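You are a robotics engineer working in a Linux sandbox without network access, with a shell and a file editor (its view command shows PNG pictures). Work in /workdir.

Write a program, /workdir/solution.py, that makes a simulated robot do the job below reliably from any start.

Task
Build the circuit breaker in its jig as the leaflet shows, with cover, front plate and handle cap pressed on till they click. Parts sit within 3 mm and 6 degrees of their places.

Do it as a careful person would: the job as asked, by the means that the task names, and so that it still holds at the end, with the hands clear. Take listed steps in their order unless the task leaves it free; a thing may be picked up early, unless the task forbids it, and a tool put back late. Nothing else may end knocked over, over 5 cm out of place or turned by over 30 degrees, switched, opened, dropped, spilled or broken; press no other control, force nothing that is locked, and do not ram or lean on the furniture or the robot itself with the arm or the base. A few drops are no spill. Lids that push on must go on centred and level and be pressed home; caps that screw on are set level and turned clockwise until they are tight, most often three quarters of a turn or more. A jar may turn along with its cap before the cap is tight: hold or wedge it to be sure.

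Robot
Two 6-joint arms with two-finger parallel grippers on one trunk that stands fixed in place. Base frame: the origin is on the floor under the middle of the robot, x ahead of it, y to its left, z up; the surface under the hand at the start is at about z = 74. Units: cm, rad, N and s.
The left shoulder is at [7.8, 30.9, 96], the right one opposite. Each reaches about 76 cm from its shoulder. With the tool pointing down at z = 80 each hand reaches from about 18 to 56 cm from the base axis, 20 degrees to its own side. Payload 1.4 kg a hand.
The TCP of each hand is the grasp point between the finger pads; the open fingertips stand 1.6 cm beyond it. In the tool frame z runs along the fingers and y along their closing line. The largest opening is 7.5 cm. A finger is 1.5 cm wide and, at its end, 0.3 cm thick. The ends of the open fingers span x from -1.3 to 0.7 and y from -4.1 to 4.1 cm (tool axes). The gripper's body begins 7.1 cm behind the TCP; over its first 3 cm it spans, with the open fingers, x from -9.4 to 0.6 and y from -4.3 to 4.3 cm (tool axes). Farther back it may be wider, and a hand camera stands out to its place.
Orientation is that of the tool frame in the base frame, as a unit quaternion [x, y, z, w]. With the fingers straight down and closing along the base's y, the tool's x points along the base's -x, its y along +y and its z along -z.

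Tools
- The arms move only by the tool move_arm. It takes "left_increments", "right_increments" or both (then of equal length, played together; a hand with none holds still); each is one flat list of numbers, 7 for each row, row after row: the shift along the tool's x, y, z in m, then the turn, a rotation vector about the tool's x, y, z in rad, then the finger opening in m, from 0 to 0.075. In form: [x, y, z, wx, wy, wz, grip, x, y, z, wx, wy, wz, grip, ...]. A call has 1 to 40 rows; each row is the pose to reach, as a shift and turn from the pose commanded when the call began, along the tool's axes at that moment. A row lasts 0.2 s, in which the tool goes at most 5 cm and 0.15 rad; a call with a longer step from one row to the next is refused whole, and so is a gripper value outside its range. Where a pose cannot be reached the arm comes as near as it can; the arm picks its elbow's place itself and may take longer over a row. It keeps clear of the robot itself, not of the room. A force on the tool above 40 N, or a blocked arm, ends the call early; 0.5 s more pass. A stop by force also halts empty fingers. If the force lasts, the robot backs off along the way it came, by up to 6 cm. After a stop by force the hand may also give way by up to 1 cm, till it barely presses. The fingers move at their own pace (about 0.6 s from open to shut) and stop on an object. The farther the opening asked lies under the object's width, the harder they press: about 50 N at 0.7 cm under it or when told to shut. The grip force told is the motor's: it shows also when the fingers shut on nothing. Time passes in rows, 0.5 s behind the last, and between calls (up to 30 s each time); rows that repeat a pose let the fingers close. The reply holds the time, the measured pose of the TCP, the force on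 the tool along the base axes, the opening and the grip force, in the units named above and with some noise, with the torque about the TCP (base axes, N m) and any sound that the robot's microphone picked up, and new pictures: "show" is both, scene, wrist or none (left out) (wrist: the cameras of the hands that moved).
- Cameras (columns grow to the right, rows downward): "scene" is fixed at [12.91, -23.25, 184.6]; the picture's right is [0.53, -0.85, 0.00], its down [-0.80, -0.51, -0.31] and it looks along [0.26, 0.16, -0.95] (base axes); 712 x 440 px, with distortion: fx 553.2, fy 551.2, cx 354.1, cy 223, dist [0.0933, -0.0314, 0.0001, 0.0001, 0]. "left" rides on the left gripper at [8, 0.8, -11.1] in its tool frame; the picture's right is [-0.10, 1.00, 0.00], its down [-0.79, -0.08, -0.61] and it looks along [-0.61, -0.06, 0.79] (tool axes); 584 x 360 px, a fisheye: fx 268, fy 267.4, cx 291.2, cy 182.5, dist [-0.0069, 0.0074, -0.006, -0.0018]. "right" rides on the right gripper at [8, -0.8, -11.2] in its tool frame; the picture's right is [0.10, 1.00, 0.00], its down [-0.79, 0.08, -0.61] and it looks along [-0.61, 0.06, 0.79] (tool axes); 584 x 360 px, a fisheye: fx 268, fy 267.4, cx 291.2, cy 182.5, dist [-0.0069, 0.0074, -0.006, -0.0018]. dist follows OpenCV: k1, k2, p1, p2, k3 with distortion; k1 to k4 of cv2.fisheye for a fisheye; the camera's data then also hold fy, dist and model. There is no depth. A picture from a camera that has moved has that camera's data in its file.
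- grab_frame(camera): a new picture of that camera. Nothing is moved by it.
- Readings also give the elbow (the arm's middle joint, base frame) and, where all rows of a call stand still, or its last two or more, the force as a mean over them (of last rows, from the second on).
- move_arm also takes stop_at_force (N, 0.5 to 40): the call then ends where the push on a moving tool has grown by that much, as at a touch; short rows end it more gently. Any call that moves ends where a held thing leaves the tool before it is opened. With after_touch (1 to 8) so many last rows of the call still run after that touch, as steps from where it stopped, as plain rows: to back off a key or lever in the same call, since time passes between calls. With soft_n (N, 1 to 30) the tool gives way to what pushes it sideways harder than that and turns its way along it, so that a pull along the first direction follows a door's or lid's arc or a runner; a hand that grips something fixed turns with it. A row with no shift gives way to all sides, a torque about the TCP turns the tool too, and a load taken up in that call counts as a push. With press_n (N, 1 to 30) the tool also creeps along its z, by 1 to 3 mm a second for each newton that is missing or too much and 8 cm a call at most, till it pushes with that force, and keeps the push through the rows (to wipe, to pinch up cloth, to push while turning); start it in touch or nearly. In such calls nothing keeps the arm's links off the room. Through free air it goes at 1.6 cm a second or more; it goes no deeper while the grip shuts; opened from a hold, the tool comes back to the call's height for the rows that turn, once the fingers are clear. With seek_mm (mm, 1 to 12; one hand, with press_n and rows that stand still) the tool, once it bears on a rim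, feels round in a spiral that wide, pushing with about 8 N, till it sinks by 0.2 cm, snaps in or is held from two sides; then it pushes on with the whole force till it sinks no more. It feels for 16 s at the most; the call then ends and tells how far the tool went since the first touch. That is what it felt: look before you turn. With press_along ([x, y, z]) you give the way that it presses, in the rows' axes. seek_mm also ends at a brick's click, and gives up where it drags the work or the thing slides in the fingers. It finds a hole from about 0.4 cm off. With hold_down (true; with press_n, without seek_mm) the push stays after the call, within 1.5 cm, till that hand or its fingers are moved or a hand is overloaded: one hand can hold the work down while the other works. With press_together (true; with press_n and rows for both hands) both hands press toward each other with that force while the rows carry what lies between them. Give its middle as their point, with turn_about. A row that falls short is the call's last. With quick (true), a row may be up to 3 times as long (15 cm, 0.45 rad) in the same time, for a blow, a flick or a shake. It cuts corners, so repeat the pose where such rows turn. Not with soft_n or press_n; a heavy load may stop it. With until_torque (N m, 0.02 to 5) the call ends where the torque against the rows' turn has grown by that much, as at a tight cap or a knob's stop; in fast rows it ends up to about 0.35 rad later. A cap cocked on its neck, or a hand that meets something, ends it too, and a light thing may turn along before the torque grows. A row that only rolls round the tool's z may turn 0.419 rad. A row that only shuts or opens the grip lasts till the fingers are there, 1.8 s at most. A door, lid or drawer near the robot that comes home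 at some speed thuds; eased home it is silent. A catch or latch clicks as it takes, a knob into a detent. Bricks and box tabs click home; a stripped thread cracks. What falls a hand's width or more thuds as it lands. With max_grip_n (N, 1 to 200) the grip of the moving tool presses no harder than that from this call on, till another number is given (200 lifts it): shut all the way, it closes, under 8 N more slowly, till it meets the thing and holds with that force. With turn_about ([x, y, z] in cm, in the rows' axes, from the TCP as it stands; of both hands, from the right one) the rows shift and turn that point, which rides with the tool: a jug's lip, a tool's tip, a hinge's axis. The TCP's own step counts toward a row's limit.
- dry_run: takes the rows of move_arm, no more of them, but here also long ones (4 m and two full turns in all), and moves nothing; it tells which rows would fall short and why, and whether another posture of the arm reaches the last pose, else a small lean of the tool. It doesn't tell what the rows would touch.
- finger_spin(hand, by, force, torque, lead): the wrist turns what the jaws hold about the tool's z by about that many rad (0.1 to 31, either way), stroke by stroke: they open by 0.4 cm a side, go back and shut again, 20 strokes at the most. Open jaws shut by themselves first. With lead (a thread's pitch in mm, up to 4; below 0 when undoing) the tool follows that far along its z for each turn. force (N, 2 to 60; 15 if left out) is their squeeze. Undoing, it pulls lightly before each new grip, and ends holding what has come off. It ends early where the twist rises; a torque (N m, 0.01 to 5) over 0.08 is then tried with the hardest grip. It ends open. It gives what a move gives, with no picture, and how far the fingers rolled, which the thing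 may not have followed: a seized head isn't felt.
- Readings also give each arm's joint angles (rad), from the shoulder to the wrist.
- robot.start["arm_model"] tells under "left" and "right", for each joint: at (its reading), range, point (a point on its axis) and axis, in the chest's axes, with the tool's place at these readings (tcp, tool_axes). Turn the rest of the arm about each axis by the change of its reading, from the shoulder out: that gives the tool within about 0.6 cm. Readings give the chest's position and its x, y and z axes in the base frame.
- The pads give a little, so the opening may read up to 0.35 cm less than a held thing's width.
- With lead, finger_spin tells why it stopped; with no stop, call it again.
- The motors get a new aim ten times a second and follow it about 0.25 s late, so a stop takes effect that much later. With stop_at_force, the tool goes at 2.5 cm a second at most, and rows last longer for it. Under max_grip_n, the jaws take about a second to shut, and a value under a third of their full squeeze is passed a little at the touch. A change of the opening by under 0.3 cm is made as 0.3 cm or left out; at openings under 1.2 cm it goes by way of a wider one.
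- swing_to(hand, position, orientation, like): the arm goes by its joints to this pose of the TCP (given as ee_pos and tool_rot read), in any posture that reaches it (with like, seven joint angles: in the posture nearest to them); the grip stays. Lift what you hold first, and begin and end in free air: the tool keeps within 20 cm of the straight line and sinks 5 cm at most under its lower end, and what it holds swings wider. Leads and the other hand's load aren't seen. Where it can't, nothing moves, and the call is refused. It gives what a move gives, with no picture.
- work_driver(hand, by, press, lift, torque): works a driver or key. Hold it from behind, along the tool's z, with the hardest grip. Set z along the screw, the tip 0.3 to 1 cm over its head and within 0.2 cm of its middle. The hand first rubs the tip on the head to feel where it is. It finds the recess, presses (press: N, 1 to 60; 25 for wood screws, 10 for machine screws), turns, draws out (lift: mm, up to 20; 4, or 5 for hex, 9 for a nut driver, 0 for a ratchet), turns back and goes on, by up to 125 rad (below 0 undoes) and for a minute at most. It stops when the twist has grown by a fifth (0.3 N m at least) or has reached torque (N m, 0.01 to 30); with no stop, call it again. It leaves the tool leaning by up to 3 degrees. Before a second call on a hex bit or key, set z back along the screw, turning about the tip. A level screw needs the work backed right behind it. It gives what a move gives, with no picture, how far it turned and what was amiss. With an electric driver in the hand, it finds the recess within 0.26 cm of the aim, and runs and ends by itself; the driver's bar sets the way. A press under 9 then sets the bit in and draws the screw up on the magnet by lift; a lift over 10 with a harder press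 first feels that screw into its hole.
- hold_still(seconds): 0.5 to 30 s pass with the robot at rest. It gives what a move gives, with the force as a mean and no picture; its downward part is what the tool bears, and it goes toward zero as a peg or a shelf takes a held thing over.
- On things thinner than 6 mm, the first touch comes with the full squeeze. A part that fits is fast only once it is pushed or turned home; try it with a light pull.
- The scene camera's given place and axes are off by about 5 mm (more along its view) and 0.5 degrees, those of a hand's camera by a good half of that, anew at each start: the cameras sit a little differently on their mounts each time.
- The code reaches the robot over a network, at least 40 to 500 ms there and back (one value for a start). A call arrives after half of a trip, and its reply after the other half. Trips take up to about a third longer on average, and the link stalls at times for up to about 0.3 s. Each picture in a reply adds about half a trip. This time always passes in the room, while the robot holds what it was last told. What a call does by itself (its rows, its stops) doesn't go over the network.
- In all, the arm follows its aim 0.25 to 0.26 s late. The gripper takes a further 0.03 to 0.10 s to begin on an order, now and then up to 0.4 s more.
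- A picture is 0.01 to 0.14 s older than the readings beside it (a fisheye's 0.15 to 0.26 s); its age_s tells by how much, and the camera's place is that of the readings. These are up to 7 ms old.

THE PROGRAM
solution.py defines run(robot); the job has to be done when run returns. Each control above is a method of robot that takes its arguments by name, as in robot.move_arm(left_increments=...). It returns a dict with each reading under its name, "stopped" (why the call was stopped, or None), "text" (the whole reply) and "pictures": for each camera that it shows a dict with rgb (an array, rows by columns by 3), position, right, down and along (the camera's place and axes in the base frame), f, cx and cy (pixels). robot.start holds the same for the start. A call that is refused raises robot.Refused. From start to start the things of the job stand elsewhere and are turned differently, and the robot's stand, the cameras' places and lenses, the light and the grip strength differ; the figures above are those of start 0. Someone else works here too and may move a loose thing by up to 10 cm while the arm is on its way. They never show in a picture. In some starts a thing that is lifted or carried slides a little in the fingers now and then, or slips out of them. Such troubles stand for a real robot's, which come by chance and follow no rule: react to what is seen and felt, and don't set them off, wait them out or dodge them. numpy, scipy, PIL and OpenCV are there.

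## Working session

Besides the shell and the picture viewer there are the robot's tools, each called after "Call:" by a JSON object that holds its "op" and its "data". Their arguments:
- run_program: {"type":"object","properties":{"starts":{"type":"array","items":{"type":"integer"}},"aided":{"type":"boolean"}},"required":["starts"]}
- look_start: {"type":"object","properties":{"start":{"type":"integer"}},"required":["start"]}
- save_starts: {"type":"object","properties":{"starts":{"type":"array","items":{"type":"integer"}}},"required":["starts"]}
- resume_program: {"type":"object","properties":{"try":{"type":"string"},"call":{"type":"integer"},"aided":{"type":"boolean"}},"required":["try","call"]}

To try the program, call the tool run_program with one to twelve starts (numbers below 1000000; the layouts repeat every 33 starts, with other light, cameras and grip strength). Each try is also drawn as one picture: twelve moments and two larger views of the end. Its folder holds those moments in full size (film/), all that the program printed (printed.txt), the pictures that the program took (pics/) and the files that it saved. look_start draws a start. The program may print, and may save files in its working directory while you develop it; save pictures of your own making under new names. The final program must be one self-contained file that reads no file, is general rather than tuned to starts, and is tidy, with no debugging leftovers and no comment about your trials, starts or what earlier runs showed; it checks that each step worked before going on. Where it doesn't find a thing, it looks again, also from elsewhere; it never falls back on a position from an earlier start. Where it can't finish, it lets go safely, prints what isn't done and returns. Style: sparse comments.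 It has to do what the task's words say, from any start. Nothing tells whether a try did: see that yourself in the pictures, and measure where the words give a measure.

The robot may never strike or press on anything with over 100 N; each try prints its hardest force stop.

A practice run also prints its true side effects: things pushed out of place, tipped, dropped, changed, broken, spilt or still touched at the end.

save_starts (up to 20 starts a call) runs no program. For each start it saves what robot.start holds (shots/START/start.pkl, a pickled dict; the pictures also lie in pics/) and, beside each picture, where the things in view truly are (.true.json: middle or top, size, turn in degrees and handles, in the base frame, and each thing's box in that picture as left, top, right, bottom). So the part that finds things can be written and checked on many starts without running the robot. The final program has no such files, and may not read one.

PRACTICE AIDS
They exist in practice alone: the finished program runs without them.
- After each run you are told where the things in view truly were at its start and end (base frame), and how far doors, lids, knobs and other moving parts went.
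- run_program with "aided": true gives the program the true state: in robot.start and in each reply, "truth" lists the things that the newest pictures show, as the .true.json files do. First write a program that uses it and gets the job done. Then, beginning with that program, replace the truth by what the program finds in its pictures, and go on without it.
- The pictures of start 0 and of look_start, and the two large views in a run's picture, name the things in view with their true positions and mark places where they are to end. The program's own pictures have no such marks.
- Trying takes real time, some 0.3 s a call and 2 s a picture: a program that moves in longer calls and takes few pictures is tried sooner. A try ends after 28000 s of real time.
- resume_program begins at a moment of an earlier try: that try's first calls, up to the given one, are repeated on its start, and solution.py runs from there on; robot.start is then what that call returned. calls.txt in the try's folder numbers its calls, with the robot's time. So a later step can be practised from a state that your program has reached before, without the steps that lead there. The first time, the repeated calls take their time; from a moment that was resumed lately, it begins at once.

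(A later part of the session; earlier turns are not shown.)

```bash
cd /workdir && cat src/d_view.py src/e_chain.py src/f_arm.py src/g_relief.py
```

```text
# ---------------------------------------------------------------- pictures

class View:
    """A picture with the place of its camera (columns: right, down, along)."""

    def __init__(self, picture):
        self.focal = np.array([picture['f'], picture['fy']], float)
        self.middle = np.array([picture['cx'], picture['cy']], float)
        self.dist, self.fisheye = np.array(picture['dist'], float), picture['model'] == 'fisheye'
        axes = np.array([picture['right'], picture['down'], picture['along']], float).T
        self.told = pose(picture['position'], Rotation.from_matrix(axes).as_matrix())
        self.place = self.told
        rgb = picture['rgb'].astype(np.float32)
        r, g, b = rgb[::3, ::3].reshape(-1, 3).T
        mat = (g > 1.2 * r) & (g > 1.05 * b) & (g > 50)
        gain = TONES[0, 0] / np.percentile(np.c_[r, g, b][mat], 60, axis=0) if mat.sum() > 200 else 1
        self.rgb = cv2.GaussianBlur((rgb * gain).astype(np.float32), (0, 0), 0.6)

    def bend(self, r):
        k = self.dist
        if self.fisheye:
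            return r * (1 + r ** 2 * (k[0] + r ** 2 * (k[1] + r ** 2 * (k[2] + r ** 2 * k[3]))))
        r = np.tan(np.minimum(r, 0.95))
        return r * (1 + r ** 2 * (k[0] + r ** 2 * (k[1] + r ** 2 * k[4])))

    def lens(self, p):
        side = np.maximum(np.hypot(p[:, 0], p[:, 1]), 1e-9)
        angle = np.minimum(np.arctan2(side, p[:, 2]), 1.45)
        return p[:, :2] * (self.bend(angle) / side)[:, None] * self.focal + self.middle

    def pixels(self, points):
        return self.lens(apply(inv(self.place), np.reshape(points, (-1, 3))))

    def rays(self, uv):
        d = (np.reshape(uv, (-1, 2)) - self.middle) / self.focal
        r = np.maximum(np.hypot(d[:, 0], d[:, 1]), 1e-9)
        angles = np.linspace(0, 1.45 if self.fisheye else 0.95, 600)
        a = np.interp(r, self.bend(angles), angles)
        return np.c_[d * (np.sin(a) / r)[:, None], np.cos(a)] @ self.place[:3, :3].T

    def inside(self, uv, margin=4):
        h, w = self.rgb.shape[:2]
        ok = (uv > margin).all(-1) & (uv[..., 0] < w - 1 - margin) & (uv[..., 1] < h - 1 - margin)
        return ok & (np.linalg.norm(uv - self.middle, axis=-1) < 282 - margin) if self.fisheye else ok

    def sample(self, uv, image=None):
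        uv = uv.astype(np.float32)
        image = self.rgb if image is None else image
        return cv2.remap(image, uv[..., 0], uv[..., 1], cv2.INTER_LINEAR, borderMode=cv2.BORDER_REPLICATE)


class Outline:
    """The edges of one of the things that a view should show, and the change of colour across them."""

    def __init__(self, view, things, k):
        shape, t = things[k]
        self.view, eye = view, view.place[:3, 3]
        facing = np.r_[shape.planes[:, :3] @ apply(inv(t), eye) + shape.planes[:, 3] > 0, True]
        i = np.flatnonzero(facing[shape.sides].any(1))
        points = apply(t, shape.marks[i])
        uv = view.pixels(points)
        along = (view.pixels(points + shape.tangents[i] @ t[:3, :3].T * 0.01) - uv) * 100
        length = np.linalg.norm(along, axis=1)
        far = np.linalg.norm(points - eye, axis=1)
        scale = view.focal[0] / far
        ok = view.inside(uv) & (length > 0.3 * scale)
        i, uv, far, length, along = i[ok], uv[ok], far[ok], length[ok], along[ok]
        across = along[:, ::-1] * (1, -1) / length[:, None]
        ok = cast(things, eye, view.rays(uv))[0] > far - 0.06
        i, uv, far, length, across = i[ok], uv[ok], far[ok], length[ok], across[ok]
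        met = [cast(things, eye, view.rays(uv + across * s)) for s in (-1.3, 1.3, -3.5, 3.5)]
        change = tone(*met[1][1:3]) - tone(*met[0][1:3])
        contrast = np.linalg.norm(change, axis=1)
        ok = (contrast > 30) & ((met[0][3] == k) | (met[1][3] == k))
        for depth, paint, _, _ in met:
            ok &= (paint != FINGER) | (depth > far)
        self.index, self.across = i[ok], across[ok]
        self.marks, self.contrast = shape.marks[self.index], contrast[ok]
        self.change = change[ok] / contrast[ok, None]
        self.weight = np.minimum(length[ok] / 12, 1)

    def measure(self, t, reach):
        """Offsets of the seen edges in pixels, their weights, and how they vary with a twist of the thing."""
        view, n = self.view, self.across
        if not len(n):
            return np.zeros(0), np.zeros(0), np.zeros((0, 6))
        local = inv(view.place) @ t
        p = apply(local, self.marks)
        uv = view.lens(p)
        s = np.arange(-reach - 1.5, reach + 1.6, 0.5)
        line = uv[:, None] + n[:, None] * s[:, None]
        along = n[:, None, ::-1] * (1.2, -1.2)
        profile = (view.sample(line) + view.sample(line + along) + view.sample(line - along)) / 3
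        slope = profile[:, 4:] - profile[:, :-4]
        match = (slope * self.change[:, None]).sum(2)
        match = match * np.clip(match / (np.linalg.norm(slope, axis=2) + 1e-6), 0, 1) ** 2
        mid, s = match[:, 1:-1], s[3:-3]
        peak = (mid >= match[:, :-2]) & (mid > match[:, 2:])
        fit = np.minimum(mid / self.contrast[:, None], 0.55) * np.exp(-0.5 * (s / reach) ** 2) * peak
        j, each = fit.argmax(1), np.arange(len(n))
        a, b, c = match[each, j], match[each, j + 1], match[each, j + 2]
        offset = s[j] + 0.25 * (a - c) / np.minimum(a - 2 * b + c, -1e-6)
        found = (fit[each, j] > 0.08) & (b > 9)
        weight = found * self.weight * np.clip(b / 35, 0, 1) ** 2
        grad = np.stack([((view.lens(p + local[:3, k] * 0.01) - uv) * n).sum(1) * 100 for k in range(3)], 1)
        self.found = found
        return np.where(found, offset, 0), weight, np.c_[grad, np.cross(self.marks, grad)]


class Fit:
    """Where the edges put things[k]; spread says how far it may be from where it is given, in the axes of frame."""

    def __init__(self, view, things, k, spread, reaches, frame=None, guess=None):
        things, (shape, prior) = list(things), things[k]
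        frame = pose(prior[:3, 3]) if frame is None else frame
        stiff = adjoint(inv(frame) @ prior) / np.array(spread)[:, None]
        stiff, t = stiff.T @ stiff, prior if guess is None else guess
        for n, reach in enumerate(reaches):
            if n % 2 == 0:
                things[k] = shape, t
                outline = Outline(view, things, k)
            offset, weight, slope = outline.measure(t, reach)
            step, away = np.zeros(6), untwist(inv(prior) @ t)
            for tolerance in (0.6, 0.6, 0.3, 0.3, 0.3, 0.3):
                w = weight / (1 + ((offset - slope @ step) / (reach * tolerance)) ** 2) ** 2 / (reach * 0.3) ** 2
                info = slope.T @ (w[:, None] * slope)
                step = np.linalg.solve(info + stiff, slope.T @ (w * offset) - stiff @ away)
            t = t @ twist(step)
        offset = offset - slope @ step
        self.place, self.info, self.pull = t, info, slope.T @ (w * offset)
        self.seen = outline.weight.sum()
        self.score = ((np.abs(offset) < 1) * (weight > 0)) @ outline.weight / max(self.seen, 8)


def hues(rgb):
    r, g, b = np.moveaxis(np.maximum(rgb, 0) + 12, -1, 0)
    return np.stack([(r - g) / (r + g + b) * 0.7, (2 * b - r - g) / (r + g + b) * 0.4, np.log(r + g + b)], -1)


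HUES = hues(TONES)


def misfit(seen, paint, side):
    hue = HUES[paint, side]
    strength = norm(hue[:2])
    u, v = hue[:2] / max(strength, 1e-6) if strength else (1, 0)
    white = np.array([(u, v, 0), (-v, u, 0), (0, 0, 1)]).T / (0.022 + 0.2 * strength, 0.022 + 0.06 * strength, 0.3)
    return np.log1p(np.minimum((((seen - hue) @ white) ** 2).sum(-1), 30) / 2)


def search(view, shape, poses, reach, hidden=(), cells=22):
    """Slides the shape's likeness over the picture. Gives (share explained, pose) for each pose, best first."""
    eye, centre = view.place[:3, 3], apply(poses[0], shape.centre)
    far = norm(centre - eye)
    ahead = (centre - eye) / far
    right = np.cross(ahead, view.place[:3, 1])
    right /= norm(right)
    axes = np.array([right, np.cross(ahead, right), ahead])
    cell = max(shape.radius / cells, far / view.focal[0])
    half, slack = int(shape.radius / cell) + 4, int(reach / cell) + 1
    u, v = np.meshgrid(*[np.arange(-half - slack, half + slack + 1) * cell] * 2)
    rays = np.stack([u, v, np.full_like(u, far)], -1) @ axes
    rays /= np.linalg.norm(rays, axis=2, keepdims=True)
    uv = view.pixels(eye + rays).reshape(*u.shape, 2)
    seen = hues(view.sample(uv))
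    valid = view.inside(uv) & (cast(hidden, eye, rays.reshape(-1, 3))[0] > far).reshape(u.shape)
    as_mat = np.minimum(misfit(seen, 0, 0), misfit(seen, 0, 1))
    other = np.minimum(as_mat, 1.6)
    gains, found, size, padded = {}, [], 2 * half + 1, [fft.next_fast_len(len(u), True)] * 2
    middle = rays[slack:-slack, slack:-slack].reshape(-1, 3)
    for t in poses:
        _, paint, normal, which = cast([(shape, t)], eye, middle)
        code = np.where(which == 0, paint * 2 + (normal[:, 2] < 0.5), -2).reshape(size, size)
        body = (code >= 0).astype(np.uint8)
        code[cv2.dilate(body, np.ones((5, 5), np.uint8)) > body] = -1
        codes = np.unique(code[code > -2])
        for c in set(codes) - set(gains):
            gain = other - misfit(seen, c // 2, c % 2) if c >= 0 else 0.4 - other / 2
            gains[c] = fft.rfft2((gain * valid).astype(np.float32), padded)
        masks = fft.rfft2((code == codes[:, None, None]).astype(np.float32), padded).conj()
        total = fft.irfft2(sum(gains[c] * mask for c, mask in zip(codes, masks)), padded)[:2 * slack + 1, :2 * slack + 1]
        row, col = np.unravel_index(total.argmax(), total.shape)
        ray = rays[row + half, col + half]
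        swing = pose(eye) @ pose(r=rot(np.cross(ahead, ray))) @ pose(-eye)
        found.append((total[row, col] / max(body.sum(), 1), swing @ t))
    return sorted(found, key=lambda f: -f[0])



# ---------------------------------------------------------------- arm kinematics

class Chain:
    """Closed-form kinematics of one arm; the methods take stacks of poses or of joint angles."""

    def __init__(self, start, side):
        model = start['arm_model'][side]
        joints = [0, 1, 3, 4, 5, 6]
        point = np.array(model['point'])[joints] + start['chest position']
        axis = np.array(model['axis'])[joints]
        tool = pose(np.array(model['tcp']) + start['chest position'],
                    Rotation.from_matrix(np.array(model['tool_axes']).T).as_matrix())
        wrist = point[5] + axis[5] * ((point[4] - point[5]) @ axis[5])
        self.base = np.r_[point[0, :2], point[1, 2]]
        self.shoulder = norm(point[1] - self.base)
        self.links = np.linalg.norm(np.diff(np.vstack([point[1:4], wrist]), axis=0), axis=1)
        self.wrist = apply(inv(tool), wrist)
        q = self.inverse(tool)
        sense = np.sign((self.axes(q) * axis).sum(1))[:, None]
        self.limits = q[:, None] + np.sort(sense * (np.array(model['range']) - np.array(model['at'])[:, None])[joints])

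    def inverse(self, t):
        x, z = t[..., :3, 0], t[..., :3, 2]
        w = t[..., :3, 3] + t[..., :3, :3] @ self.wrist - self.base
        swing = np.arctan2(w[..., 1], w[..., 0])
        out = np.stack([np.cos(swing), np.sin(swing), 0 * swing], -1)
        side = np.cross(EZ, out)
        dip = np.arctan2(-z[..., 2], (z * out).sum(-1))
        hinge = -np.sin(dip)[..., None] * out - np.cos(dip)[..., None] * EZ
        a, b, c = self.links
        r = np.hypot(w[..., 0], w[..., 1]) - self.shoulder - c * np.cos(dip)
        h = w[..., 2] + c * np.sin(dip)
        fold = (r * r + h * h - a * a - b * b) / (2 * a * b)
        elbow = np.arccos(np.clip(fold, -1, 1))
        lift = -np.arctan2(h, r) - np.arctan2(b * np.sin(elbow), a + b * np.cos(elbow))
        return np.stack([swing, lift, elbow, dip - lift - elbow, -np.arcsin(np.clip((z * side).sum(-1), -1, 1)),
                         np.arctan2((np.cross(hinge, x) * z).sum(-1), (hinge * x).sum(-1))], -1)

    def room(self, q):
        """The least angle left to a joint's end or to the stretched arm; below 0 out of reach."""
        return np.minimum(np.minimum(q - self.limits[:, 0], self.limits[:, 1] - q).min(-1), q[..., 2] - 0.3)

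    def joints(self, q):
        """Places of the shoulder, the elbow and the two wrist joints."""
        out = np.stack([np.cos(q[..., 0]), np.sin(q[..., 0]), 0 * q[..., 0]], -1)[..., None, :]
        dip = np.cumsum(q[..., 1:4], -1)[..., None]
        steps = self.links[:, None] * (np.cos(dip) * out - np.sin(dip) * EZ)
        return self.base + np.cumsum(np.concatenate([self.shoulder * out, steps], -2), -2)

    def axes(self, q):
        c, s, dip = np.cos(q[..., 0]), np.sin(q[..., 0]), q[..., 1:4].sum(-1)
        side = np.stack([-s, c, 0 * s], -1)
        link = np.stack([c * np.cos(dip), s * np.cos(dip), -np.sin(dip)], -1)
        z = link * np.cos(q[..., 4:5]) - side * np.sin(q[..., 4:5])
        return np.stack([0 * side + EZ, side, side, side, np.cross(side, link), z], -2)

    def forward(self, q):
        axes = self.axes(q)
        hinge, z = axes[..., 4, :], axes[..., 5, :]
        x = hinge * np.cos(q[..., 5:]) + np.cross(z, hinge) * np.sin(q[..., 5:])
        t = np.zeros(q.shape[:-1] + (4, 4))
        t[..., :3, :3] = np.stack([x, np.cross(z, x), z], -1)
        t[..., :3, 3], t[..., 3, 3] = self.joints(q)[..., 3, :] - t[..., :3, :3] @ self.wrist, 1
        return t

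    def loads(self, q):
        """How much the arm's own weight bears on each joint."""
        places, axes, hand = self.joints(q), self.axes(q), apply(self.forward(q), (-4, 0, -12))

        def lever(joint, point):
            return np.cross(axes[..., joint, :], point - places[..., joint - 1, :])[..., 2] / 40

        elbow, wrist = places[..., 1, :], places[..., 2, :]
        return np.stack([0 * q[..., 0], (lever(1, hand) + 0.8 * lever(1, wrist) + lever(1, elbow)) / 2,
                         lever(2, hand) + 0.5 * lever(2, wrist), lever(3, hand), lever(4, hand), 0 * q[..., 0]], -1)


# ---------------------------------------------------------------- an arm

SLIDING = np.array([4, 11, 6, 5.5, 5, 5.5]) / 1000  # how far a moving joint trails its command
STICKING = np.array([8, 17, 14, 11, 9, 9]) / 1000
OPEN = 7.5


class Arm:
    """One arm. Its errors: joint offsets (6), sag (4), place of its base (6) and of its camera (6)."""

    def __init__(self, robot, side):
        self.robot, self.side, self.chain = robot, side, Chain(robot.start, side)
        self.errors, self.lag, self.grip, self.held = np.zeros(22), np.zeros(6), OPEN, None
        self.note(robot.start)
        self.told_mount = self.mount = inv(self.reading) @ View(robot.start['pictures'][side]).told

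    def note(self, reply):
        self.reading = pose(reply[self.side + '_ee_pos'], Rotation.from_quat(reply[self.side + '_tool_rot']).as_matrix())
        self.q, self.opening = self.chain.inverse(self.reading), reply[self.side + '_opening']
        self.force = np.array(reply[self.side + '_wrist_force'])

    def stand(self, errors):
        return pose(self.chain.base) @ twist(errors[10:16]) @ pose(-self.chain.base)

    def true(self, q, errors=None, loads=None):
        errors = self.errors if errors is None else errors
        loads = self.chain.loads(q) if loads is None else loads
        return self.stand(errors) @ self.chain.forward(q + errors[:6] + loads * np.r_[0, errors[6:10], 0])

    def aim(self, t):
        """The joint readings at which the tool truly is at t."""
        q = bent = self.chain.inverse(inv(self.stand(self.errors)) @ t) - self.errors[:6]
        for _ in range(2):
            q = bent - self.chain.loads(q) * np.r_[0, self.errors[6:10], 0]
        return q

    def room(self, t):
        return self.chain.room(self.aim(t))

    @property
    def tool(self):
        return self.true(self.q)

    @property
    def eye(self):
        return twist(self.errors[16:]) @ self.mount

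    def picture(self):
        view = View(self.robot.grab_frame(camera=self.side)['pictures'][self.side])
        view.arm, view.q, view.opening = self, self.chain.inverse(view.told @ inv(self.told_mount)), self.opening
        self.locate(view)
        return view

    def locate(self, view):
        view.tool = self.true(view.q)
        view.place = view.tool @ self.eye

    def play(self, path, grip=None, free=True, **options):
        """Runs through these joint readings, one a row, leading each joint by its friction."""
        self.grip = self.grip if grip is None else float(np.clip(grip, 0, OPEN))
        for part in np.array_split(path, (len(path) + 39) // 40):
            before, origin, rows = self.q, inv(self.chain.forward(self.q + self.lag)), []
            lag, last = self.lag, self.q
            for q in part:
                moving = np.abs(q - last) > 0.0015
                lag, last = np.where(moving, np.sign(q - last) * SLIDING, lag), np.where(moving, q, last)
                step = untwist(origin @ self.chain.forward(q + lag))
                rows += [*step[:3] / 100, *step[3:], self.grip / 100]
            reply = self.robot.move_arm(**{self.side + '_increments': [float(v) for v in rows]}, **options)
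            self.note(reply)
            self.lag = part[-1] + lag - self.q
            if free:
                slid = (np.abs(self.q - before) > 0.012) & (lag * (self.q - before) > 0)
                self.lag = np.where(slid, lag, np.clip(self.lag, -STICKING, STICKING))
            if reply['stopped']:
                self.lag = np.zeros(6)
                break
        return reply

    def timed(self, path, speed):
        """Rows along a finely given path, easing in and out; speed in cm a row."""
        t = self.chain.forward(path)
        steps = untwist(inv(t[:-1]) @ t[1:])
        length = np.maximum(np.linalg.norm(steps[:, :3], axis=1), np.linalg.norm(steps[:, 3:], axis=1) * 30)
        along = np.r_[0, np.cumsum(length + 1e-9)]
        count = int(along[-1] / speed) + 1
        pace = np.r_[0.3, 0.65, np.ones(count - 1), 0.65, 0.3] if count > 1 else np.ones(1)
        marks = np.cumsum(pace) / pace.sum() * along[-1]
        return np.stack([np.interp(marks, along, joint) for joint in path.T], 1)

    def line(self, a, b):
        shift, swing = b[:3, 3] - a[:3, 3], rotvec(b[:3, :3] @ a[:3, :3].T)
        shares = np.linspace(0, 1, int(norm(shift) + 20 * norm(swing)) + 2)
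        return self.aim(np.array([pose(a[:3, 3] + s * shift, rot(s * swing) @ a[:3, :3]) for s in shares]))

    def slide(self, t, speed=2.0, grip=None, rest=1, **options):
        rows = self.timed(self.line(self.tool, t), speed)
        return self.play(np.vstack([rows] + [rows[-1:]] * rest), grip, **options)

    def set_grip(self, opening, **options):
        self.play(np.tile(self.q, (3, 1)), opening, **options)


# ---------------------------------------------------------------- free room

def lattice(x0, x1, y0, y1, z0, z1, step):
    ticks = [np.linspace(a, b, int((b - a) / step + 0.9) + 1) for a, b in ((x0, x1), (y0, y1), (z0, z1))]
    points = np.array(list(itertools.product(*ticks)))
    return points[((points == (x0, y0, z0)) | (points == (x1, y1, z1))).any(1)]


FINGER_POINTS = np.array([(x, y, z) for z in np.r_[1.63:-1.5:-0.3, -2:-6.2:-0.7] for near, far, inner, outer in [finger_at(z)]
                          for x in np.linspace(far, near, int((near - far) / 0.3) + 2) for y in (inner, outer)])
HAND_POINTS = np.vstack([lattice(-9.4, 0.8, -4.6, 4.6, -10, -7, 1.6), lattice(6.3, 9.7, -2.4, 2.4, -13.5, -10, 1.6),
                         lattice(0.8, 6.3, -1, 1, -12, -10.5, 1.6), lattice(-8.5, 0, -4.5, 4.5, -26, -12, 2.5)])
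BEAM = box('black', 0, 16.3, -43, 43, 0, 87)[1]


def finger_points(opening):
    half = FINGER_POINTS + (0, opening / 2, 0)
    return np.vstack([half, half * (1, -1, 1)])


class Relief:
    """The height of whatever stands over each spot of the table, each thing widened by its margin."""

    CELL, CORNER, SIZE = 0.1, np.array([0.0, -90.0]), (1100, 1800)

    def __init__(self, things):
        self.fine = np.full(self.SIZE, TABLE, np.float32)
        solids = [(BEAM, 0)] + [(apply(place, v), margin) for shape, place, margin in things for v in shape.solids]
        for v, margin in sorted(solids, key=lambda s: s[0][:, 2].max()):
            hull = cv2.convexHull(((v[:, :2] - self.CORNER)[:, ::-1] * 16 / self.CELL).astype(np.int32))
            cv2.fillConvexPoly(self.fine, hull, float(v[:, 2].max()), shift=4)
            if margin >= self.CELL:
                cv2.polylines(self.fine, [hull], True, float(v[:, 2].max()), int(2 * margin / self.CELL), shift=4)
        self.wide = cv2.dilate(self.fine, np.ones((21, 21), np.uint8))

    def over(self, points, heights):
        cells = np.rint((points[..., :2] - self.CORNER) / self.CELL).astype(int)
        row, column = np.clip(cells[..., 0], 0, self.SIZE[0] - 1), np.clip(cells[..., 1], 0, self.SIZE[1] - 1)
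        return (points[..., 2] - heights[row, column]).min(-1)

    def gap(self, tools, opening):
        """How far the hand could sink from each of these poses."""
        return np.minimum(self.over(apply(tools, finger_points(opening)), self.fine),
                          self.over(apply(tools, HAND_POINTS), self.wide) - 0.6)

    def air(self, arm, tools):
        """The same, with a wide berth and with what the hand holds."""
        points = [HAND_POINTS, finger_points(max(arm.opening, arm.grip))[::5]]
        if arm.held:
            points.append(apply(arm.held.place, arm.held.kind.shape.marks[::4]))
        return self.over(apply(tools, np.vstack(points)), self.wide)


def route(arm, goal, relief):
    """A path of joint readings to a pose: up, across and down; drawn in on the way where need be."""
    start, chain = arm.tool, arm.chain
    for drawn_in, rise in itertools.product((False, True), (0, 1.5, 3, 5, 7, 10, 13, 17)):
        level = max(start[2, 3], goal[2, 3]) + rise
        for low in (True, False):
            tops = [shifted(t, EZ * (rise if low else level - t[2, 3])) for t in (start, goal)]
            stops = [arm.aim(t) for t in tops]
            if drawn_in:
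                stops[1:1] = [chain.inverse(shifted(turn(EZ, np.degrees(q[0])) @ shifted(DOWN, (28, 0, 0)),
                                                    (*chain.base[:2], 100))) for q in stops]
            across = np.vstack([np.linspace(a, b, int(np.abs(a - b).max() * 40) + 2) for a, b in zip(stops, stops[1:])])
            if chain.room(across).min() > 0 and relief.air(arm, arm.true(across)).min() > 1.5:
                return np.vstack([arm.line(start, tops[0]), across, arm.line(tops[1], goal)])
    raise Trouble('no free way for the %s hand' % arm.side)
```

```bash
cd /workdir && cat src/h_world.py src/i_find.py; cat dev.py devlog.py fake.py x2.py t4.py t2.py
```

```text
# ---------------------------------------------------------------- what stands where

ERRORS = np.r_[[0.05] * 6, [0.02] * 4, [1] * 3, [0.01] * 3, [0.04] * 3, [0.003] * 3]
STANDING = (0.3, 0.3, 0.12, 0.006, 0.006, 0.08)


@functools.lru_cache(40)
def hand(opening, paint='finger'):
    return Shape(finger_solids(opening, paint) + PALM)


class Thing:
    """A thing on the table, or one whose place is given in a host (the jig or the rack)."""

    def __init__(self, kind, local, host=None):
        self.kind, self.local, self.host = kind, local, host

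    @property
    def place(self):
        return self.host.place @ self.local if self.host else self.local

    @property
    def middle(self):
        return apply(self.place, self.kind.shape.centre)


class Sighting:
    """A thing's place as one picture gives it, with the weight that this has for the calibration."""

    def __init__(self, view, thing, fit):
        self.arm, self.q, self.thing, self.back = view.arm, view.q, thing, inv(fit.place) @ view.place
        blur = np.linalg.inv(fit.info + np.diag([1, 1, 1, 25, 25, 25]))
        self.pull = blur @ fit.pull
        tool = adjoint(inv(fit.place) @ view.tool) * np.r_[[0.05] * 3, [0.002] * 3]
        size = thing.kind.shape.radius
        depth = np.r_[self.back[:3, 3] * 0.03 / size, 0, 0, 0]
        own = np.diag(np.r_[[0.02] * 3, [0.03 / size] * 3] ** 2)
        self.white = np.linalg.cholesky(np.linalg.inv(blur + tool @ tool.T + np.outer(depth, depth) + own)).T


def nudged(places, step):
    moved = shifted(places, (step[0], step[1], 0))
    moved[..., :3, :3] = rot(EZ * step[2]) @ places[..., :3, :3]
    return moved


class World:
    """The things on the table and the errors of the arms, both worked out from the hands' pictures."""

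    def __init__(self, robot):
        self.arms = [Arm(robot, 'left'), Arm(robot, 'right')]
        self.things, self.sightings = [], []

    def all(self, kind):
        return [t for t in self.things if t.kind is kind]

    def scene(self, view, skip=()):
        shapes = [(t.kind.shape, t.place) for t in self.things if t not in skip]
        return shapes + [(hand(round(view.opening, 1)), view.tool)]

    def relief(self, skip=()):
        return Relief([(STAND if t.kind is LEAFLET else t.kind.shape, t.place, 0.1 if t.kind is JIG or t.host else 0.3)
                       for t in self.things if t not in skip])

    def fit(self, view, thing, spread=STANDING, reaches=(4, 3, 2, 2), guess=None):
        shapes = [(thing.kind.shape, thing.place)] + self.scene(view, [thing])
        return Fit(view, shapes, 0, spread, reaches, guess=guess)

    def solve(self, rounds=2):
        things = list({id(s.thing): s.thing for s in self.sightings}.values())
        size = 44 + 3 * len(things)
        stiff = np.r_[1 / ERRORS ** 2, 1 / ERRORS ** 2, np.full(size - 44, 0.01)]
        for _ in range(rounds):
            a, b = np.diag(stiff), -stiff * np.r_[self.arms[0].errors, self.arms[1].errors, np.zeros(size - 44)]
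            for first, arm in zip((0, 22), self.arms):
                mine = [s for s in self.sightings if s.arm is arm]
                if not mine:
                    continue
                q, back, pull, white, places = map(np.array, zip(*[(s.q, s.back, s.pull, s.white, s.thing.place) for s in mine]))
                loads, columns = arm.chain.loads(q), 44 + 3 * np.array([things.index(s.thing) for s in mine])

                def misses(errors, at):
                    eyes = arm.true(q, errors, loads) @ twist(errors[16:]) @ arm.mount
                    return np.einsum('nij,nj->ni', white, untwist(back @ inv(eyes) @ at) - pull)

                miss, slope = misses(arm.errors, places), np.zeros((len(mine), 6, size))
                for i, step in enumerate(np.eye(22) * 1e-5):
                    slope[:, :, first + i] = (misses(arm.errors + step, places) - miss) * 1e5
                for i, step in enumerate(np.eye(3) * 1e-5):
                    slope[np.arange(len(mine)), :, columns + i] = (misses(arm.errors, nudged(places, step)) - miss) * 1e5
                weight = (1 + (miss ** 2).sum(1) / 12) ** -0.5
                slope, miss = (slope * weight[:, None, None]).reshape(-1, size), (miss * weight[:, None]).ravel()
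                a, b = a + slope.T @ slope, b - slope.T @ miss
            step = np.linalg.solve(a, b)
            for first, arm in zip((0, 22), self.arms):
                arm.errors = arm.errors + step[first:first + 22]
            for thing, move in zip(things, step[44:].reshape(-1, 3)):
                thing.local = nudged(thing.local, move)

    # ------------------------------------------------------------ moving about

    def travel(self, arm, goal, grip=None, speed=4.0):
        for other in self.arms:
            if other is not arm:
                self.park(other)
        self.drive(arm, goal, grip, speed)

    def drive(self, arm, goal, grip=None, speed=4.0):
        for _ in range(3):
            rows = arm.timed(route(arm, goal, self.relief()), speed)
            stopped = arm.play(np.vstack([rows, rows[-1:]]), grip)['stopped']
            if norm(arm.tool[:3, 3] - goal[:3, 3]) < 1.5 and not stopped:
                return
        raise Trouble('the %s hand does not get where it should' % arm.side)

    def park(self, arm):
        outward = 60 * np.sign(arm.chain.base[1])
        if abs(np.degrees(arm.q[0]) - outward) > 10:
            self.drive(arm, shifted(turn(EZ, outward) @ shifted(DOWN, (30, 0, 0)), (*arm.chain.base[:2], 98)))

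    def viewpoint(self, arm, target, far, roll=0, lean=0):
        """A pose from which the hand's camera has a clear sight of the target."""
        relief, (x, y, _) = self.relief(), target - arm.chain.base
        for back, more in itertools.product((0, 5, 10), (0, 10, -10, 20, -20, 30, 40)):
            t = turn(EZ, np.degrees(np.arctan2(y, x))) @ turn(EY, -lean - more) @ DOWN @ turn(EZ, roll)
            t = shifted(t, target - apply(t, arm.mount[:3, 3] + (far + back) * np.array([-0.31, 0, 0.95])))
            if arm.room(t) > 0.1 and relief.air(arm, t) > 4 and t[2, 3] > TABLE + 10:
                return t

    def look(self, arm, target, far, roll=0, lean=0):
        goal = self.viewpoint(arm, np.array(target, float), far, roll, lean)
        if goal is None:
            return []
        self.travel(arm, goal)
        return [arm.picture()]


# ---------------------------------------------------------------- finding things

SURVEY = {'right': [(30, -48), (54, -46), (58, -20), (31, -18)], 'left': [(31, 10), (58, 10), (54, 36), (30, 36)]}


def grounded(view, shape, t, rest=np.eye(4)):
    """The place on the table, on the same line of sight."""
    eye, middle = view.place[:3, 3], apply(t, shape.centre)
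    level = turn(EZ, heading(t @ inv(rest))) @ rest
    height = TABLE + apply(rest, shape.centre)[2]
    return shifted(level, eye + (middle - eye) * (height - eye[2]) / (middle[2] - eye[2]) - apply(level, shape.centre))


def find_mount(arm, views):
    """Corrects the camera's place on the hand from the outline of the fingers."""
    shifts = []
    for view in views:
        view.place = arm.told_mount
        fit = Fit(view, [(hand(round(view.opening, 1), 'black'), np.eye(4))], 0, np.r_[[0.3] * 3, [0.006] * 3],
                  (10, 8, 6, 4, 3, 2), pose(view.place[:3, 3]))
        shifts.append(untwist(fit.place))
    arm.mount = inv(twist(np.median(shifts, 0))) @ arm.told_mount


def sight_jig(world, view, near, reach):
    view.arm.locate(view)
    hidden = world.scene(view, world.things)
    near = grounded(view, JIG.shape, search(view, JIG.shape, [near], reach, hidden)[0][1])
    near = search(view, JIG.shape, [shifted(near, EZ * z) @ turn(EZ, a) for a in (-8, 0, 8) for z in (-2, 0, 2)], 2, hidden)[0][1]
    fit = Fit(view, [(JIG.shape, near)] + hidden, 0, (2, 2, 2, 0.08, 0.08, 0.08), (8, 6, 4, 3, 2, 2))
    if fit.score > 0.6 and fit.seen > 300:
        if not world.all(JIG):
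            world.things.append(Thing(JIG, grounded(view, JIG.shape, fit.place)))
        world.sightings.append(Sighting(view, world.all(JIG)[0], fit))
        world.solve(6)
        return True


def find_jig(world, views):
    found = []
    for view in views:
        view.arm.locate(view)
        for x, y in itertools.product((38, 54), (-28, -12, 4)):
            score, t = search(view, JIG.shape, [pose((x, y, TABLE))], 10, world.scene(view))[0]
            found.append((score, view, grounded(view, JIG.shape, t)))
    return any(sight_jig(world, view, t, 3) for _, view, t in sorted(found, key=lambda f: -f[0])[:4])


def survey(world):
    """Pictures of the whole table, and of the jig from several sides to learn the errors of the arms."""
    views = []
    for arm in world.arms[::-1]:
        mine = [v for x, y in SURVEY[arm.side] for v in world.look(arm, (x, y, TABLE), 31)]
        find_mount(arm, mine)
        if not world.all(JIG) and not find_jig(world, mine):
            mine += [v for y in (-30, -10, 10) for v in world.look(arm, (46, y, TABLE), 36, 30)]
            if not find_jig(world, mine):
                raise Trouble('the jig is not to be seen')
        jig = world.all(JIG)[0]
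        for far, roll, lean in ((28, 0, 0), (24, 80, 0), (22, 0, 20), (24, -80, 0)):
            for view in world.look(arm, jig.middle, far, roll, lean):
                sight_jig(world, view, jig.place, 7)
                mine.append(view)
        views += mine
    return views


CELL = 0.25
GROUND = np.stack(np.meshgrid(np.arange(16, 90, CELL), np.arange(-76, 60, CELL), [TABLE], indexing='ij'), -1)[:, :, 0]


def clutter(world, views, height):
    """For each spot of the table, the share of the views in which something unknown shows there in place of the mat."""
    mat, other, points = np.zeros(GROUND.shape[:2]), np.zeros(GROUND.shape[:2]), GROUND + (0, 0, height)
    for view in views:
        view.arm.locate(view)
        eye, (h, w) = view.place[:3, 3], view.rgb.shape[:2]
        coarse = np.stack(np.meshgrid(np.arange(0, w, 3), np.arange(0, h, 3)), -1)
        known = (cast(world.scene(view), eye, view.rays(coarse))[3] >= 0).reshape(coarse.shape[:2])
        known = cv2.dilate(known.astype(np.uint8), np.ones((3, 3), np.uint8))
        uv, far = view.pixels(points).reshape(*mat.shape, 2), np.linalg.norm(points - eye, axis=2)
        weight = (view.inside(uv) & (far < 52) & (view.sample(uv / 3, known) == 0)) * (30 / far) ** 4
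        r, g, b = np.moveaxis(view.sample(uv) + 6, -1, 0)
        green = (g > 1.28 * r) & (g > 1.08 * b) & (g < 1.6 * b) & (g > 45)
        mat, other = mat + weight * green, other + weight * ~green
    return (other / (mat + other + 0.02)).astype(np.float32), (mat / (mat + other + 0.02)).astype(np.float32)


def find_leaflet(world, views):
    other, mat = clutter(world, views, 0.3)
    u, v = np.meshgrid(np.arange(-52, 53) * CELL, np.arange(-100, 101) * CELL, indexing='ij')
    found = []
    for angle in np.radians(np.arange(-24, 25, 1.0)):
        x, y = u * np.cos(angle) + v * np.sin(angle), np.abs(v * np.cos(angle) - u * np.sin(angle))
        mask = (np.abs(x) < 2) * (y < 21) * np.sign(x) + (x > 0) * (x < 2) * (np.abs(y - 21.3) < 2) * np.sign(21.3 - y) * 3
        match = cv2.matchTemplate(other - mat, mask.astype(np.float32), cv2.TM_CCORR) / np.abs(mask).sum()
        i, j = np.unravel_index(match.argmax(), match.shape)
        found.append((match[i, j], pose(GROUND[i + 52, j + 100], rot(EZ * angle))))
    score, place = max(found, key=lambda f: f[0])
    if score > 0.45:
        world.things.append(Thing(LEAFLET, place))


def blobs(world, views):
    """Spots on the mat where something stands that is not known yet."""
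    other, mat = clutter(world, views, 0.5)
    table = np.zeros(mat.shape, np.uint8)
    plain = cv2.erode((mat > 0.7).astype(np.uint8), np.ones((5, 5), np.uint8))
    if plain.any():
        cv2.fillConvexPoly(table, cv2.convexHull(cv2.findNonZero(plain)), 1)
    inland = cv2.distanceTransform(table, cv2.DIST_L2, 3) * CELL
    other = np.maximum(other * (inland > 1), 0.8 * clutter(world, views, 4)[0] * (inland > 4))
    for leaflet in world.all(LEAFLET):
        x, y, _ = np.moveaxis(apply(inv(leaflet.place), GROUND), -1, 0)
        other *= (x < -0.7) | (np.abs(y) > 23)
    smooth, wide, spots = cv2.GaussianBlur(other, (0, 0), 3), cv2.GaussianBlur(other, (0, 0), 8), []
    smooth += wide
    while len(spots) < 60 and smooth.max() > 0.45:
        i, j = np.unravel_index(smooth.argmax(), smooth.shape)
        spots.append(GROUND[i, j])
        cv2.circle(smooth, (int(j), int(i)), int(12 + 30 * max(wide[i, j] - 0.6, 0)), 0, -1)
    return spots


def clearest(world, views, point, radius, skip=()):
    probes = point + np.array([(0, 0, 0), (1, 0, 0), (-1, 0, 0), (0, 1, 0), (0, -1, 0)]) * radius * 0.7
    ranks = []
    for view in views:
        eye = view.place[:3, 3]
        far = np.linalg.norm(probes - eye, axis=1)
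        clear = view.inside(view.pixels(probes)) & (far < 56)
        if clear.any():
            clear &= cast(world.scene(view, skip), eye, (probes - eye) / far[:, None])[0] > far - 0.5
        ranks.append(clear.mean() ** 2 * 20 / far[0] * (clear.mean() > 0.5))
    return [views[i] for i in np.argsort(ranks)[::-1] if ranks[i] > 0]


def shows(view, paint, point, radius):
    steps = np.linspace(-radius, radius, 41) * view.focal[0] / norm(point - view.place[:3, 3])
    seen = hues(view.sample(view.pixels(point) + np.stack(np.meshgrid(steps, steps), -1)))
    return (np.minimum(misfit(seen, paint, 0), misfit(seen, paint, 1)) < 0.8).mean() * 4 * radius ** 2 > 0.5


def judge(world, thing, views, reach=0.7, skip=()):
    """How well the views agree with a thing, by colours and by edges, and each view's fit."""
    shape, scores, fits = thing.kind.shape, [], []
    for view in views:
        hidden = world.scene(view, [thing, *skip])
        likeness, guess = search(view, shape, [thing.place], reach, hidden)[0]
        fit = Fit(view, [(shape, thing.place)] + hidden, 0, (0.6, 0.6, 0.15, 0.008, 0.008, 0.15), (4, 3, 2, 2), guess=guess)
        scores.append(likeness + fit.score)
        fits.append(fit)
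    return np.mean(scores), fits


def recognise(world, views, kind, spot, reach, rests, skip=()):
    """The best reading of what stands at a spot as a thing of this kind: (score, thing, sightings)."""
    shape, best, tried = kind.shape, (0, None, []), []
    views = clearest(world, views, spot + EZ * 1.5, shape.radius, skip)[:3]
    if not any(shows(view, kind.marker, spot + EZ * 1.5, shape.radius + reach / 2) for view in views):
        return best
    for view, rest in itertools.product(views[:2], rests):
        poses = [turn(EZ, a) @ rest for a in range(0, 360, 15)]
        poses = [shifted(t, spot - apply(t, shape.centre) * (1, 1, 0)) for t in poses]
        found = search(view, shape, poses, reach, world.scene(view, skip))
        for likeness, t in found[:6]:
            t = grounded(view, shape, t, rest)
            if likeness > max(found[0][0] - 0.2, best[0] - 1.25, 0.1) and not any(alike(kind, t, u, 1.2, 0.4) for u in tried):
                tried.append(t)
                thing = Thing(kind, t)
                thing.local = grounded(view, shape, judge(world, thing, [view], 0.3, skip)[1][0].place, rest)
                score, fits = judge(world, thing, views, 1.0, skip)
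                if score > best[0]:
                    best = score, thing, [Sighting(v, thing, f) for v, f in zip(views, fits) if f.score > 0.5]
        if not tried and rest is rests[-1]:
            break
    return best


def alike(kind, a, b, length, angle):
    steps = untwist(inv(a) @ b @ np.array(kind.turns))
    return ((np.linalg.norm(steps[:, :3], axis=1) < length) & (np.linalg.norm(steps[:, 3:], axis=1) < angle)).any()


def observe(world, view, things, farthest=36):
    """Adds what the view tells about these things to the calibration."""
    view.arm.locate(view)
    for thing in things:
        if norm(thing.middle - view.place[:3, 3]) < farthest and view.inside(view.pixels(thing.middle))[0]:
            fit = world.fit(view, thing)
            if fit.score > 0.6 and fit.seen > 12:
                world.sightings.append(Sighting(view, thing, fit))


def overlap(a, b):
    def foot(t):
        return cv2.convexHull(apply(t.place, t.kind.shape.points)[:, :2].astype(np.float32))

    return cv2.intersectConvexConvex(foot(a), foot(b))[0] > 0.25 * min(cv2.contourArea(foot(t)) for t in (a, b))


def missing(world):
    held = [arm.held.kind for arm in world.arms if arm.held]
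    return [k for k in [RACK] + ORDER if len(world.all(k)) + held.count(k) < k.count]


def detect(world, views, fallen=False):
    """Finds the things that are still missing in these views."""
    for least in (1.2, 1.0, 0.85):
        kinds = [k for k in missing(world) if k is not BARRIER or fallen]
        if not kinds:
            return
        found = []
        for spot, kind in itertools.product(blobs(world, views), kinds):
            rests = kind.rests if fallen or kind is CAP else kind.rests[:1]
            found.append(recognise(world, views, FULL_RACK if kind is RACK else kind, spot, 1.5 + kind.shape.radius * 0.4, rests))
        for score, thing, sightings in sorted(found, key=lambda f: -f[0]):
            if thing and thing.kind is FULL_RACK:
                thing.kind = RACK
            if score > least and thing.kind in missing(world) and not any(
                    overlap(thing, t) for t in world.things if t.kind is not LEAFLET):
                thing.score = score
                world.things.append(thing)
                world.sightings += sightings
                if thing.kind is RACK:
                    slots = turn(EZ, 180 * (abs(heading(thing.place)) > 90))
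                    world.things += [Thing(BARRIER, slots @ seat, thing) for seat in RACK.seats]
        world.solve(3)


def take_stock(world):
    views = survey(world)
    find_leaflet(world, views)
    detect(world, views)
    for _ in range(2):
        world.sightings = [s for s in world.sightings if s.thing.kind is JIG]
        for view in views:
            observe(world, view, [t for t in world.things if t.kind not in (JIG, LEAFLET) and not t.host])
        world.solve(3)
    return views
import pickle,sys,os,glob,json,time
for f in sorted(glob.glob('/workdir/src/*.py')): exec(compile(open(f).read(),f,'exec'))
np.set_printoptions(precision=3,suppress=True,linewidth=170)
def load(run): return pickle.load(open(glob.glob(f'/workdir/runs/{run:03d}_*/log.pkl')[0],'rb'))
def pic(l): return list(l['pictures'].values())[0]
def start(i): return pickle.load(open(f'/workdir/shots/{i}/start.pkl','rb'))
def save(name,im): cv2.imwrite(f'/workdir/v/{name}.png',np.clip(im,0,255).astype(np.uint8)[...,::-1])
def grid(ims,n):
    ims=list(ims)
    while len(ims)%n: ims.append(np.zeros_like(ims[0]))
    return np.vstack([np.hstack(ims[k:k+n]) for k in range(0,len(ims),n)])
def overlay(view,things,ks=None,c=None,w=160,size=460,gamma=.75,text='',reach=2):
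    ks=range(len(things)) if ks is None else ks
    if c is None: c=view.pixels(apply(things[ks[0]][1],things[ks[0]][0].centre))[0]
    s=size/w;o=np.array(c)-w/2
    M=np.array([[s,0,-o[0]*s],[0,s,-o[1]*s]])
    im=cv2.warpAffine(view.rgb,M,(size,size),flags=cv2.INTER_CUBIC)
    im=np.ascontiguousarray((np.clip(im/255,0,1)**gamma*255).astype(np.uint8))
    for k in ks:
        if not len(things[k][0].marks): continue
        ol=Outline(view,things,k);off,wt,_=ol.measure(things[k][1],reach)
        uv=(view.pixels(apply(things[k][1],ol.marks))-o)*s
        for u,f,ww in zip(uv,off,wt):
            cv2.circle(im,(int(u[0]*16),int(u[1]*16)),16,(255,0,255) if ww==0 or abs(f)>1 else (0,255,255),-1,cv2.LINE_AA,4)
    cv2.putText(im,str(text),(3,14),0,.5,(255,255,0),1)
    return im
def plot(series,w=320,h=240,title='',line=True):
    im=np.full((h,w,3),255,np.uint8);X=np.concatenate([np.asarray(s[0],float) for s in series]);Y=np.concatenate([np.asarray(s[1],float) for s in series])
    x0,x1,y0,y1=X.min(),X.max()+1e-9,Y.min(),Y.max()+1e-9
    f=lambda x,y:(int(35+(x-x0)/(x1-x0)*(w-45)),int(h-20-(y-y0)/(y1-y0)*(h-40)))
    if y0<0<y1: cv2.line(im,f(x0,0),f(x1,0),(190,190,190))
    if x0<0<x1: cv2.line(im,f(0,y0),f(0,y1),(190,190,190))
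    for (x,y),c in zip(series,[(0,0,220),(220,0,0),(0,150,0),(200,120,0),(150,0,150),(0,0,0)]*5):
        p=[f(a,b) for a,b in zip(x,y)]
        for a,b in zip(p,p[1:]):
            if line: cv2.line(im,a,b,tuple((k+400)//3 for k in c),1,cv2.LINE_AA)
        for a in p: cv2.circle(im,a,2,c,-1)
    for t,p in ((f'{y1:.3g}',(0,22)),(f'{y0:.3g}',(0,h-20)),(f'{x0:.3g}',(30,h-4)),(f'{x1:.3g}',(w-40,h-4)),(title,(60,12))): cv2.putText(im,t,p,0,.4,(0,0,0))
    return im
def runlog(run,s=None): return pickle.load(open(glob.glob(f'/workdir/runs/{run:03d}_start{s if s is not None else "*"}/log.pkl')[0],'rb'))
class Replay:
    class Refused(Exception): pass
    def __init__(s,d): s.start=d['start'];s.log=d['log'];s.n=0
    def __getattr__(s,name):
        def call(**kw):
            if s.n>=len(s.log): raise SystemExit('log ends')
            n,k,r=s.log[s.n];s.n+=1
            assert n==name,(s.n,n,name)
            return r
        return call
def truth(s):
    T={}
    for c in ('scene','left','right'):
        j=json.load(open(f'/workdir/shots/{s%33}/pics/000_{c}.true.json'));j=j if isinstance(j,list) else j.get('things',j)
        for t in j: T[(t['name'],tuple(t['centre']))]=t
    return list(T.values())
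def surveyed(f,fn=None):
    d=pickle.load(open(f+'/log.pkl','rb'));G=[r for n,k,r in d['log'] if n=='grab_frame']
    class R:
        start=d['start']
        def grab_frame(s,camera): return G.pop(0)
    w=World(R());w.look=lambda arm,*a:[arm.picture()] if G and arm.side in G[0]['pictures'] else []
    return w,(fn or survey)(w)


import pickle, time, traceback
class Tap:
    def __init__(s, robot): s.r=robot;s.start=robot.start;s.Refused=robot.Refused;s.log=[];s.extra={}
    def __getattr__(s, name):
        def call(**kw):
            r=getattr(s.r,name)(**kw);s.log.append((name,kw,dict(r)));return r
        return call
    def dump(s): pickle.dump(dict(start=dict(s.start),log=s.log,extra=s.extra),open('log.pkl','wb'))
_run=run
def run(robot):
    global TAP
    TAP=Tap(robot);t0=time.time();c0=time.process_time()
    try: _run(TAP)
    except Exception: traceback.print_exc(file=__import__('sys').stdout)
    print('calls',len(TAP.log),'pictures',sum(n=='grab_frame' for n,_,_ in TAP.log),'real',round(time.time()-t0),'cpu',round(time.process_time()-c0))
    TAP.dump()
from dev import *
SLIDING*=0
class Fake:
    class Refused(Exception): pass
    def __init__(s,n):
        s.start=start(n);s.r={k:v for k,v in s.start.items() if k!='pictures'};s.n=0
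        s.T={h:pose(s.r[h+'_ee_pos'],Rotation.from_quat(s.r[h+'_tool_rot']).as_matrix()) for h in('left','right')}
        s.M={h:inv(s.T[h])@View(s.start['pictures'][h]).told for h in s.T}
    def move_arm(s,**kw):
        for h in s.T:
            if h+'_increments' in kw:
                R=np.reshape(kw[h+'_increments'],(-1,7));assert len(R)<=40;P=np.eye(4)
                for r in R:
                    Q=pose(r[:3]*100,rot(r[3:6]));d=untwist(inv(P)@Q);P=Q;assert norm(d[:3])<5 and norm(d[3:])<.15,d
                s.T[h]=s.T[h]@Q;s.r[h+'_ee_pos']=s.T[h][:3,3];s.r[h+'_tool_rot']=Rotation.from_matrix(s.T[h][:3,:3]).as_quat();s.r[h+'_opening']=r[6]*100
                print(h,len(R),s.T[h][:3,3],round(tilt(s.T[h])))
        s.r['stopped']=None;return s.r
    def grab_frame(s,camera):
        p=dict(s.start['pictures'][camera]);C=s.T[camera]@s.M[camera];p.update(position=C[:3,3],right=C[:3,0],down=C[:3,1],along=C[:3,2]);return dict(pictures={camera:p})
if __name__=='__main__':
  for n in (0,13):
    w=World(Fake(n));w.things.append(Thing(JIG,pose((55,-20,74)) if n else pose((40,-5,74))))
    sight_jig.__code__=(lambda *a:None).__code__
    survey(w)


def run(robot):
    np.set_printoptions(precision=2,suppress=True,linewidth=170)
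    world=World(robot);views=survey(world)
    for a in world.arms: print(a.side,np.degrees(a.errors[:10]),a.errors[10:13],(a.mount-a.told_mount)[:3,3])
    print(world.things[0].place[:3,3],heading(world.things[0].place),len(world.sightings))
from t2 import *
from multiprocessing import Pool
def one(f):
    s=int(f.split('start')[1]);t0=time.time();w,V=surveyed(f,take_stock);print(round(time.time()-t0),'s',len(w.sightings),end=' ');compare(w,s);sys.stdout.flush()
    pickle.dump(dict(things=[(t.kind.name,t.place) for t in w.things],arms=[(a.errors,a.mount) for a in w.arms]),open(f'stock/{s}.pkl','wb'))
if __name__=='__main__':
    os.makedirs('stock',exist_ok=True);Pool(2).map(one,sorted(glob.glob('runs/01[01]_*')),1)
from dev import *
def compare(w,s):
    T=truth(s);j=w.all(JIG)[0].place
    P=[];Q=[];out=[];G=pose(np.r_[np.round(j[:2,3]/5)*5,74])@inv(j)
    for t in T:
        c=[x for x in w.things if x.kind.name==t['name']]
        if not c: out.append('MISSING '+t['name']);continue
        x=min(c,key=lambda x:norm(apply(G,x.middle)[:2]-t['centre'][:2]))
        if norm(apply(G,x.middle)[:2]-t['centre'][:2])>4: out.append('MISSING '+t['name']+str(t['centre']));continue
        P.append(apply(G,x.middle)[:2]);Q.append(t['centre'][:2]);e=wrap((heading(x.place)-heading(j)-t['yaw']-90)*len(x.kind.turns))/len(x.kind.turns)
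        if abs(e)>4: out.append(f'{x.kind.name} yaw {e:.0f}')
    R=rot(-EZ*np.radians(heading(j)))[:2,:2];d=np.array(P)-Q
    print(s,'missing',[k.name for k in missing(w)],'maxerr',np.linalg.norm(d,axis=1).max().round(2),Q[np.linalg.norm(d,axis=1).argmax()],d[np.linalg.norm(d,axis=1).argmax()],out)
    print('   ',' '.join(f'{t.kind.name[:4]}{t.score:.2f}' for t in w.things if hasattr(t,'score')))
if __name__=='__main__':
  for f in sorted(glob.glob('runs/01[01]_*')):
    s=int(f.split('start')[1])
    if len(sys.argv)>1 and str(s) not in sys.argv[1:]: continue
    w,V=surveyed(f);t0=time.time()
    find_leaflet(w,V);detect(w,V);print(round(time.time()-t0),'s',[(t.place[:2,3],round(heading(t.place))) for t in w.all(LEAFLET)]);compare(w,s)
```

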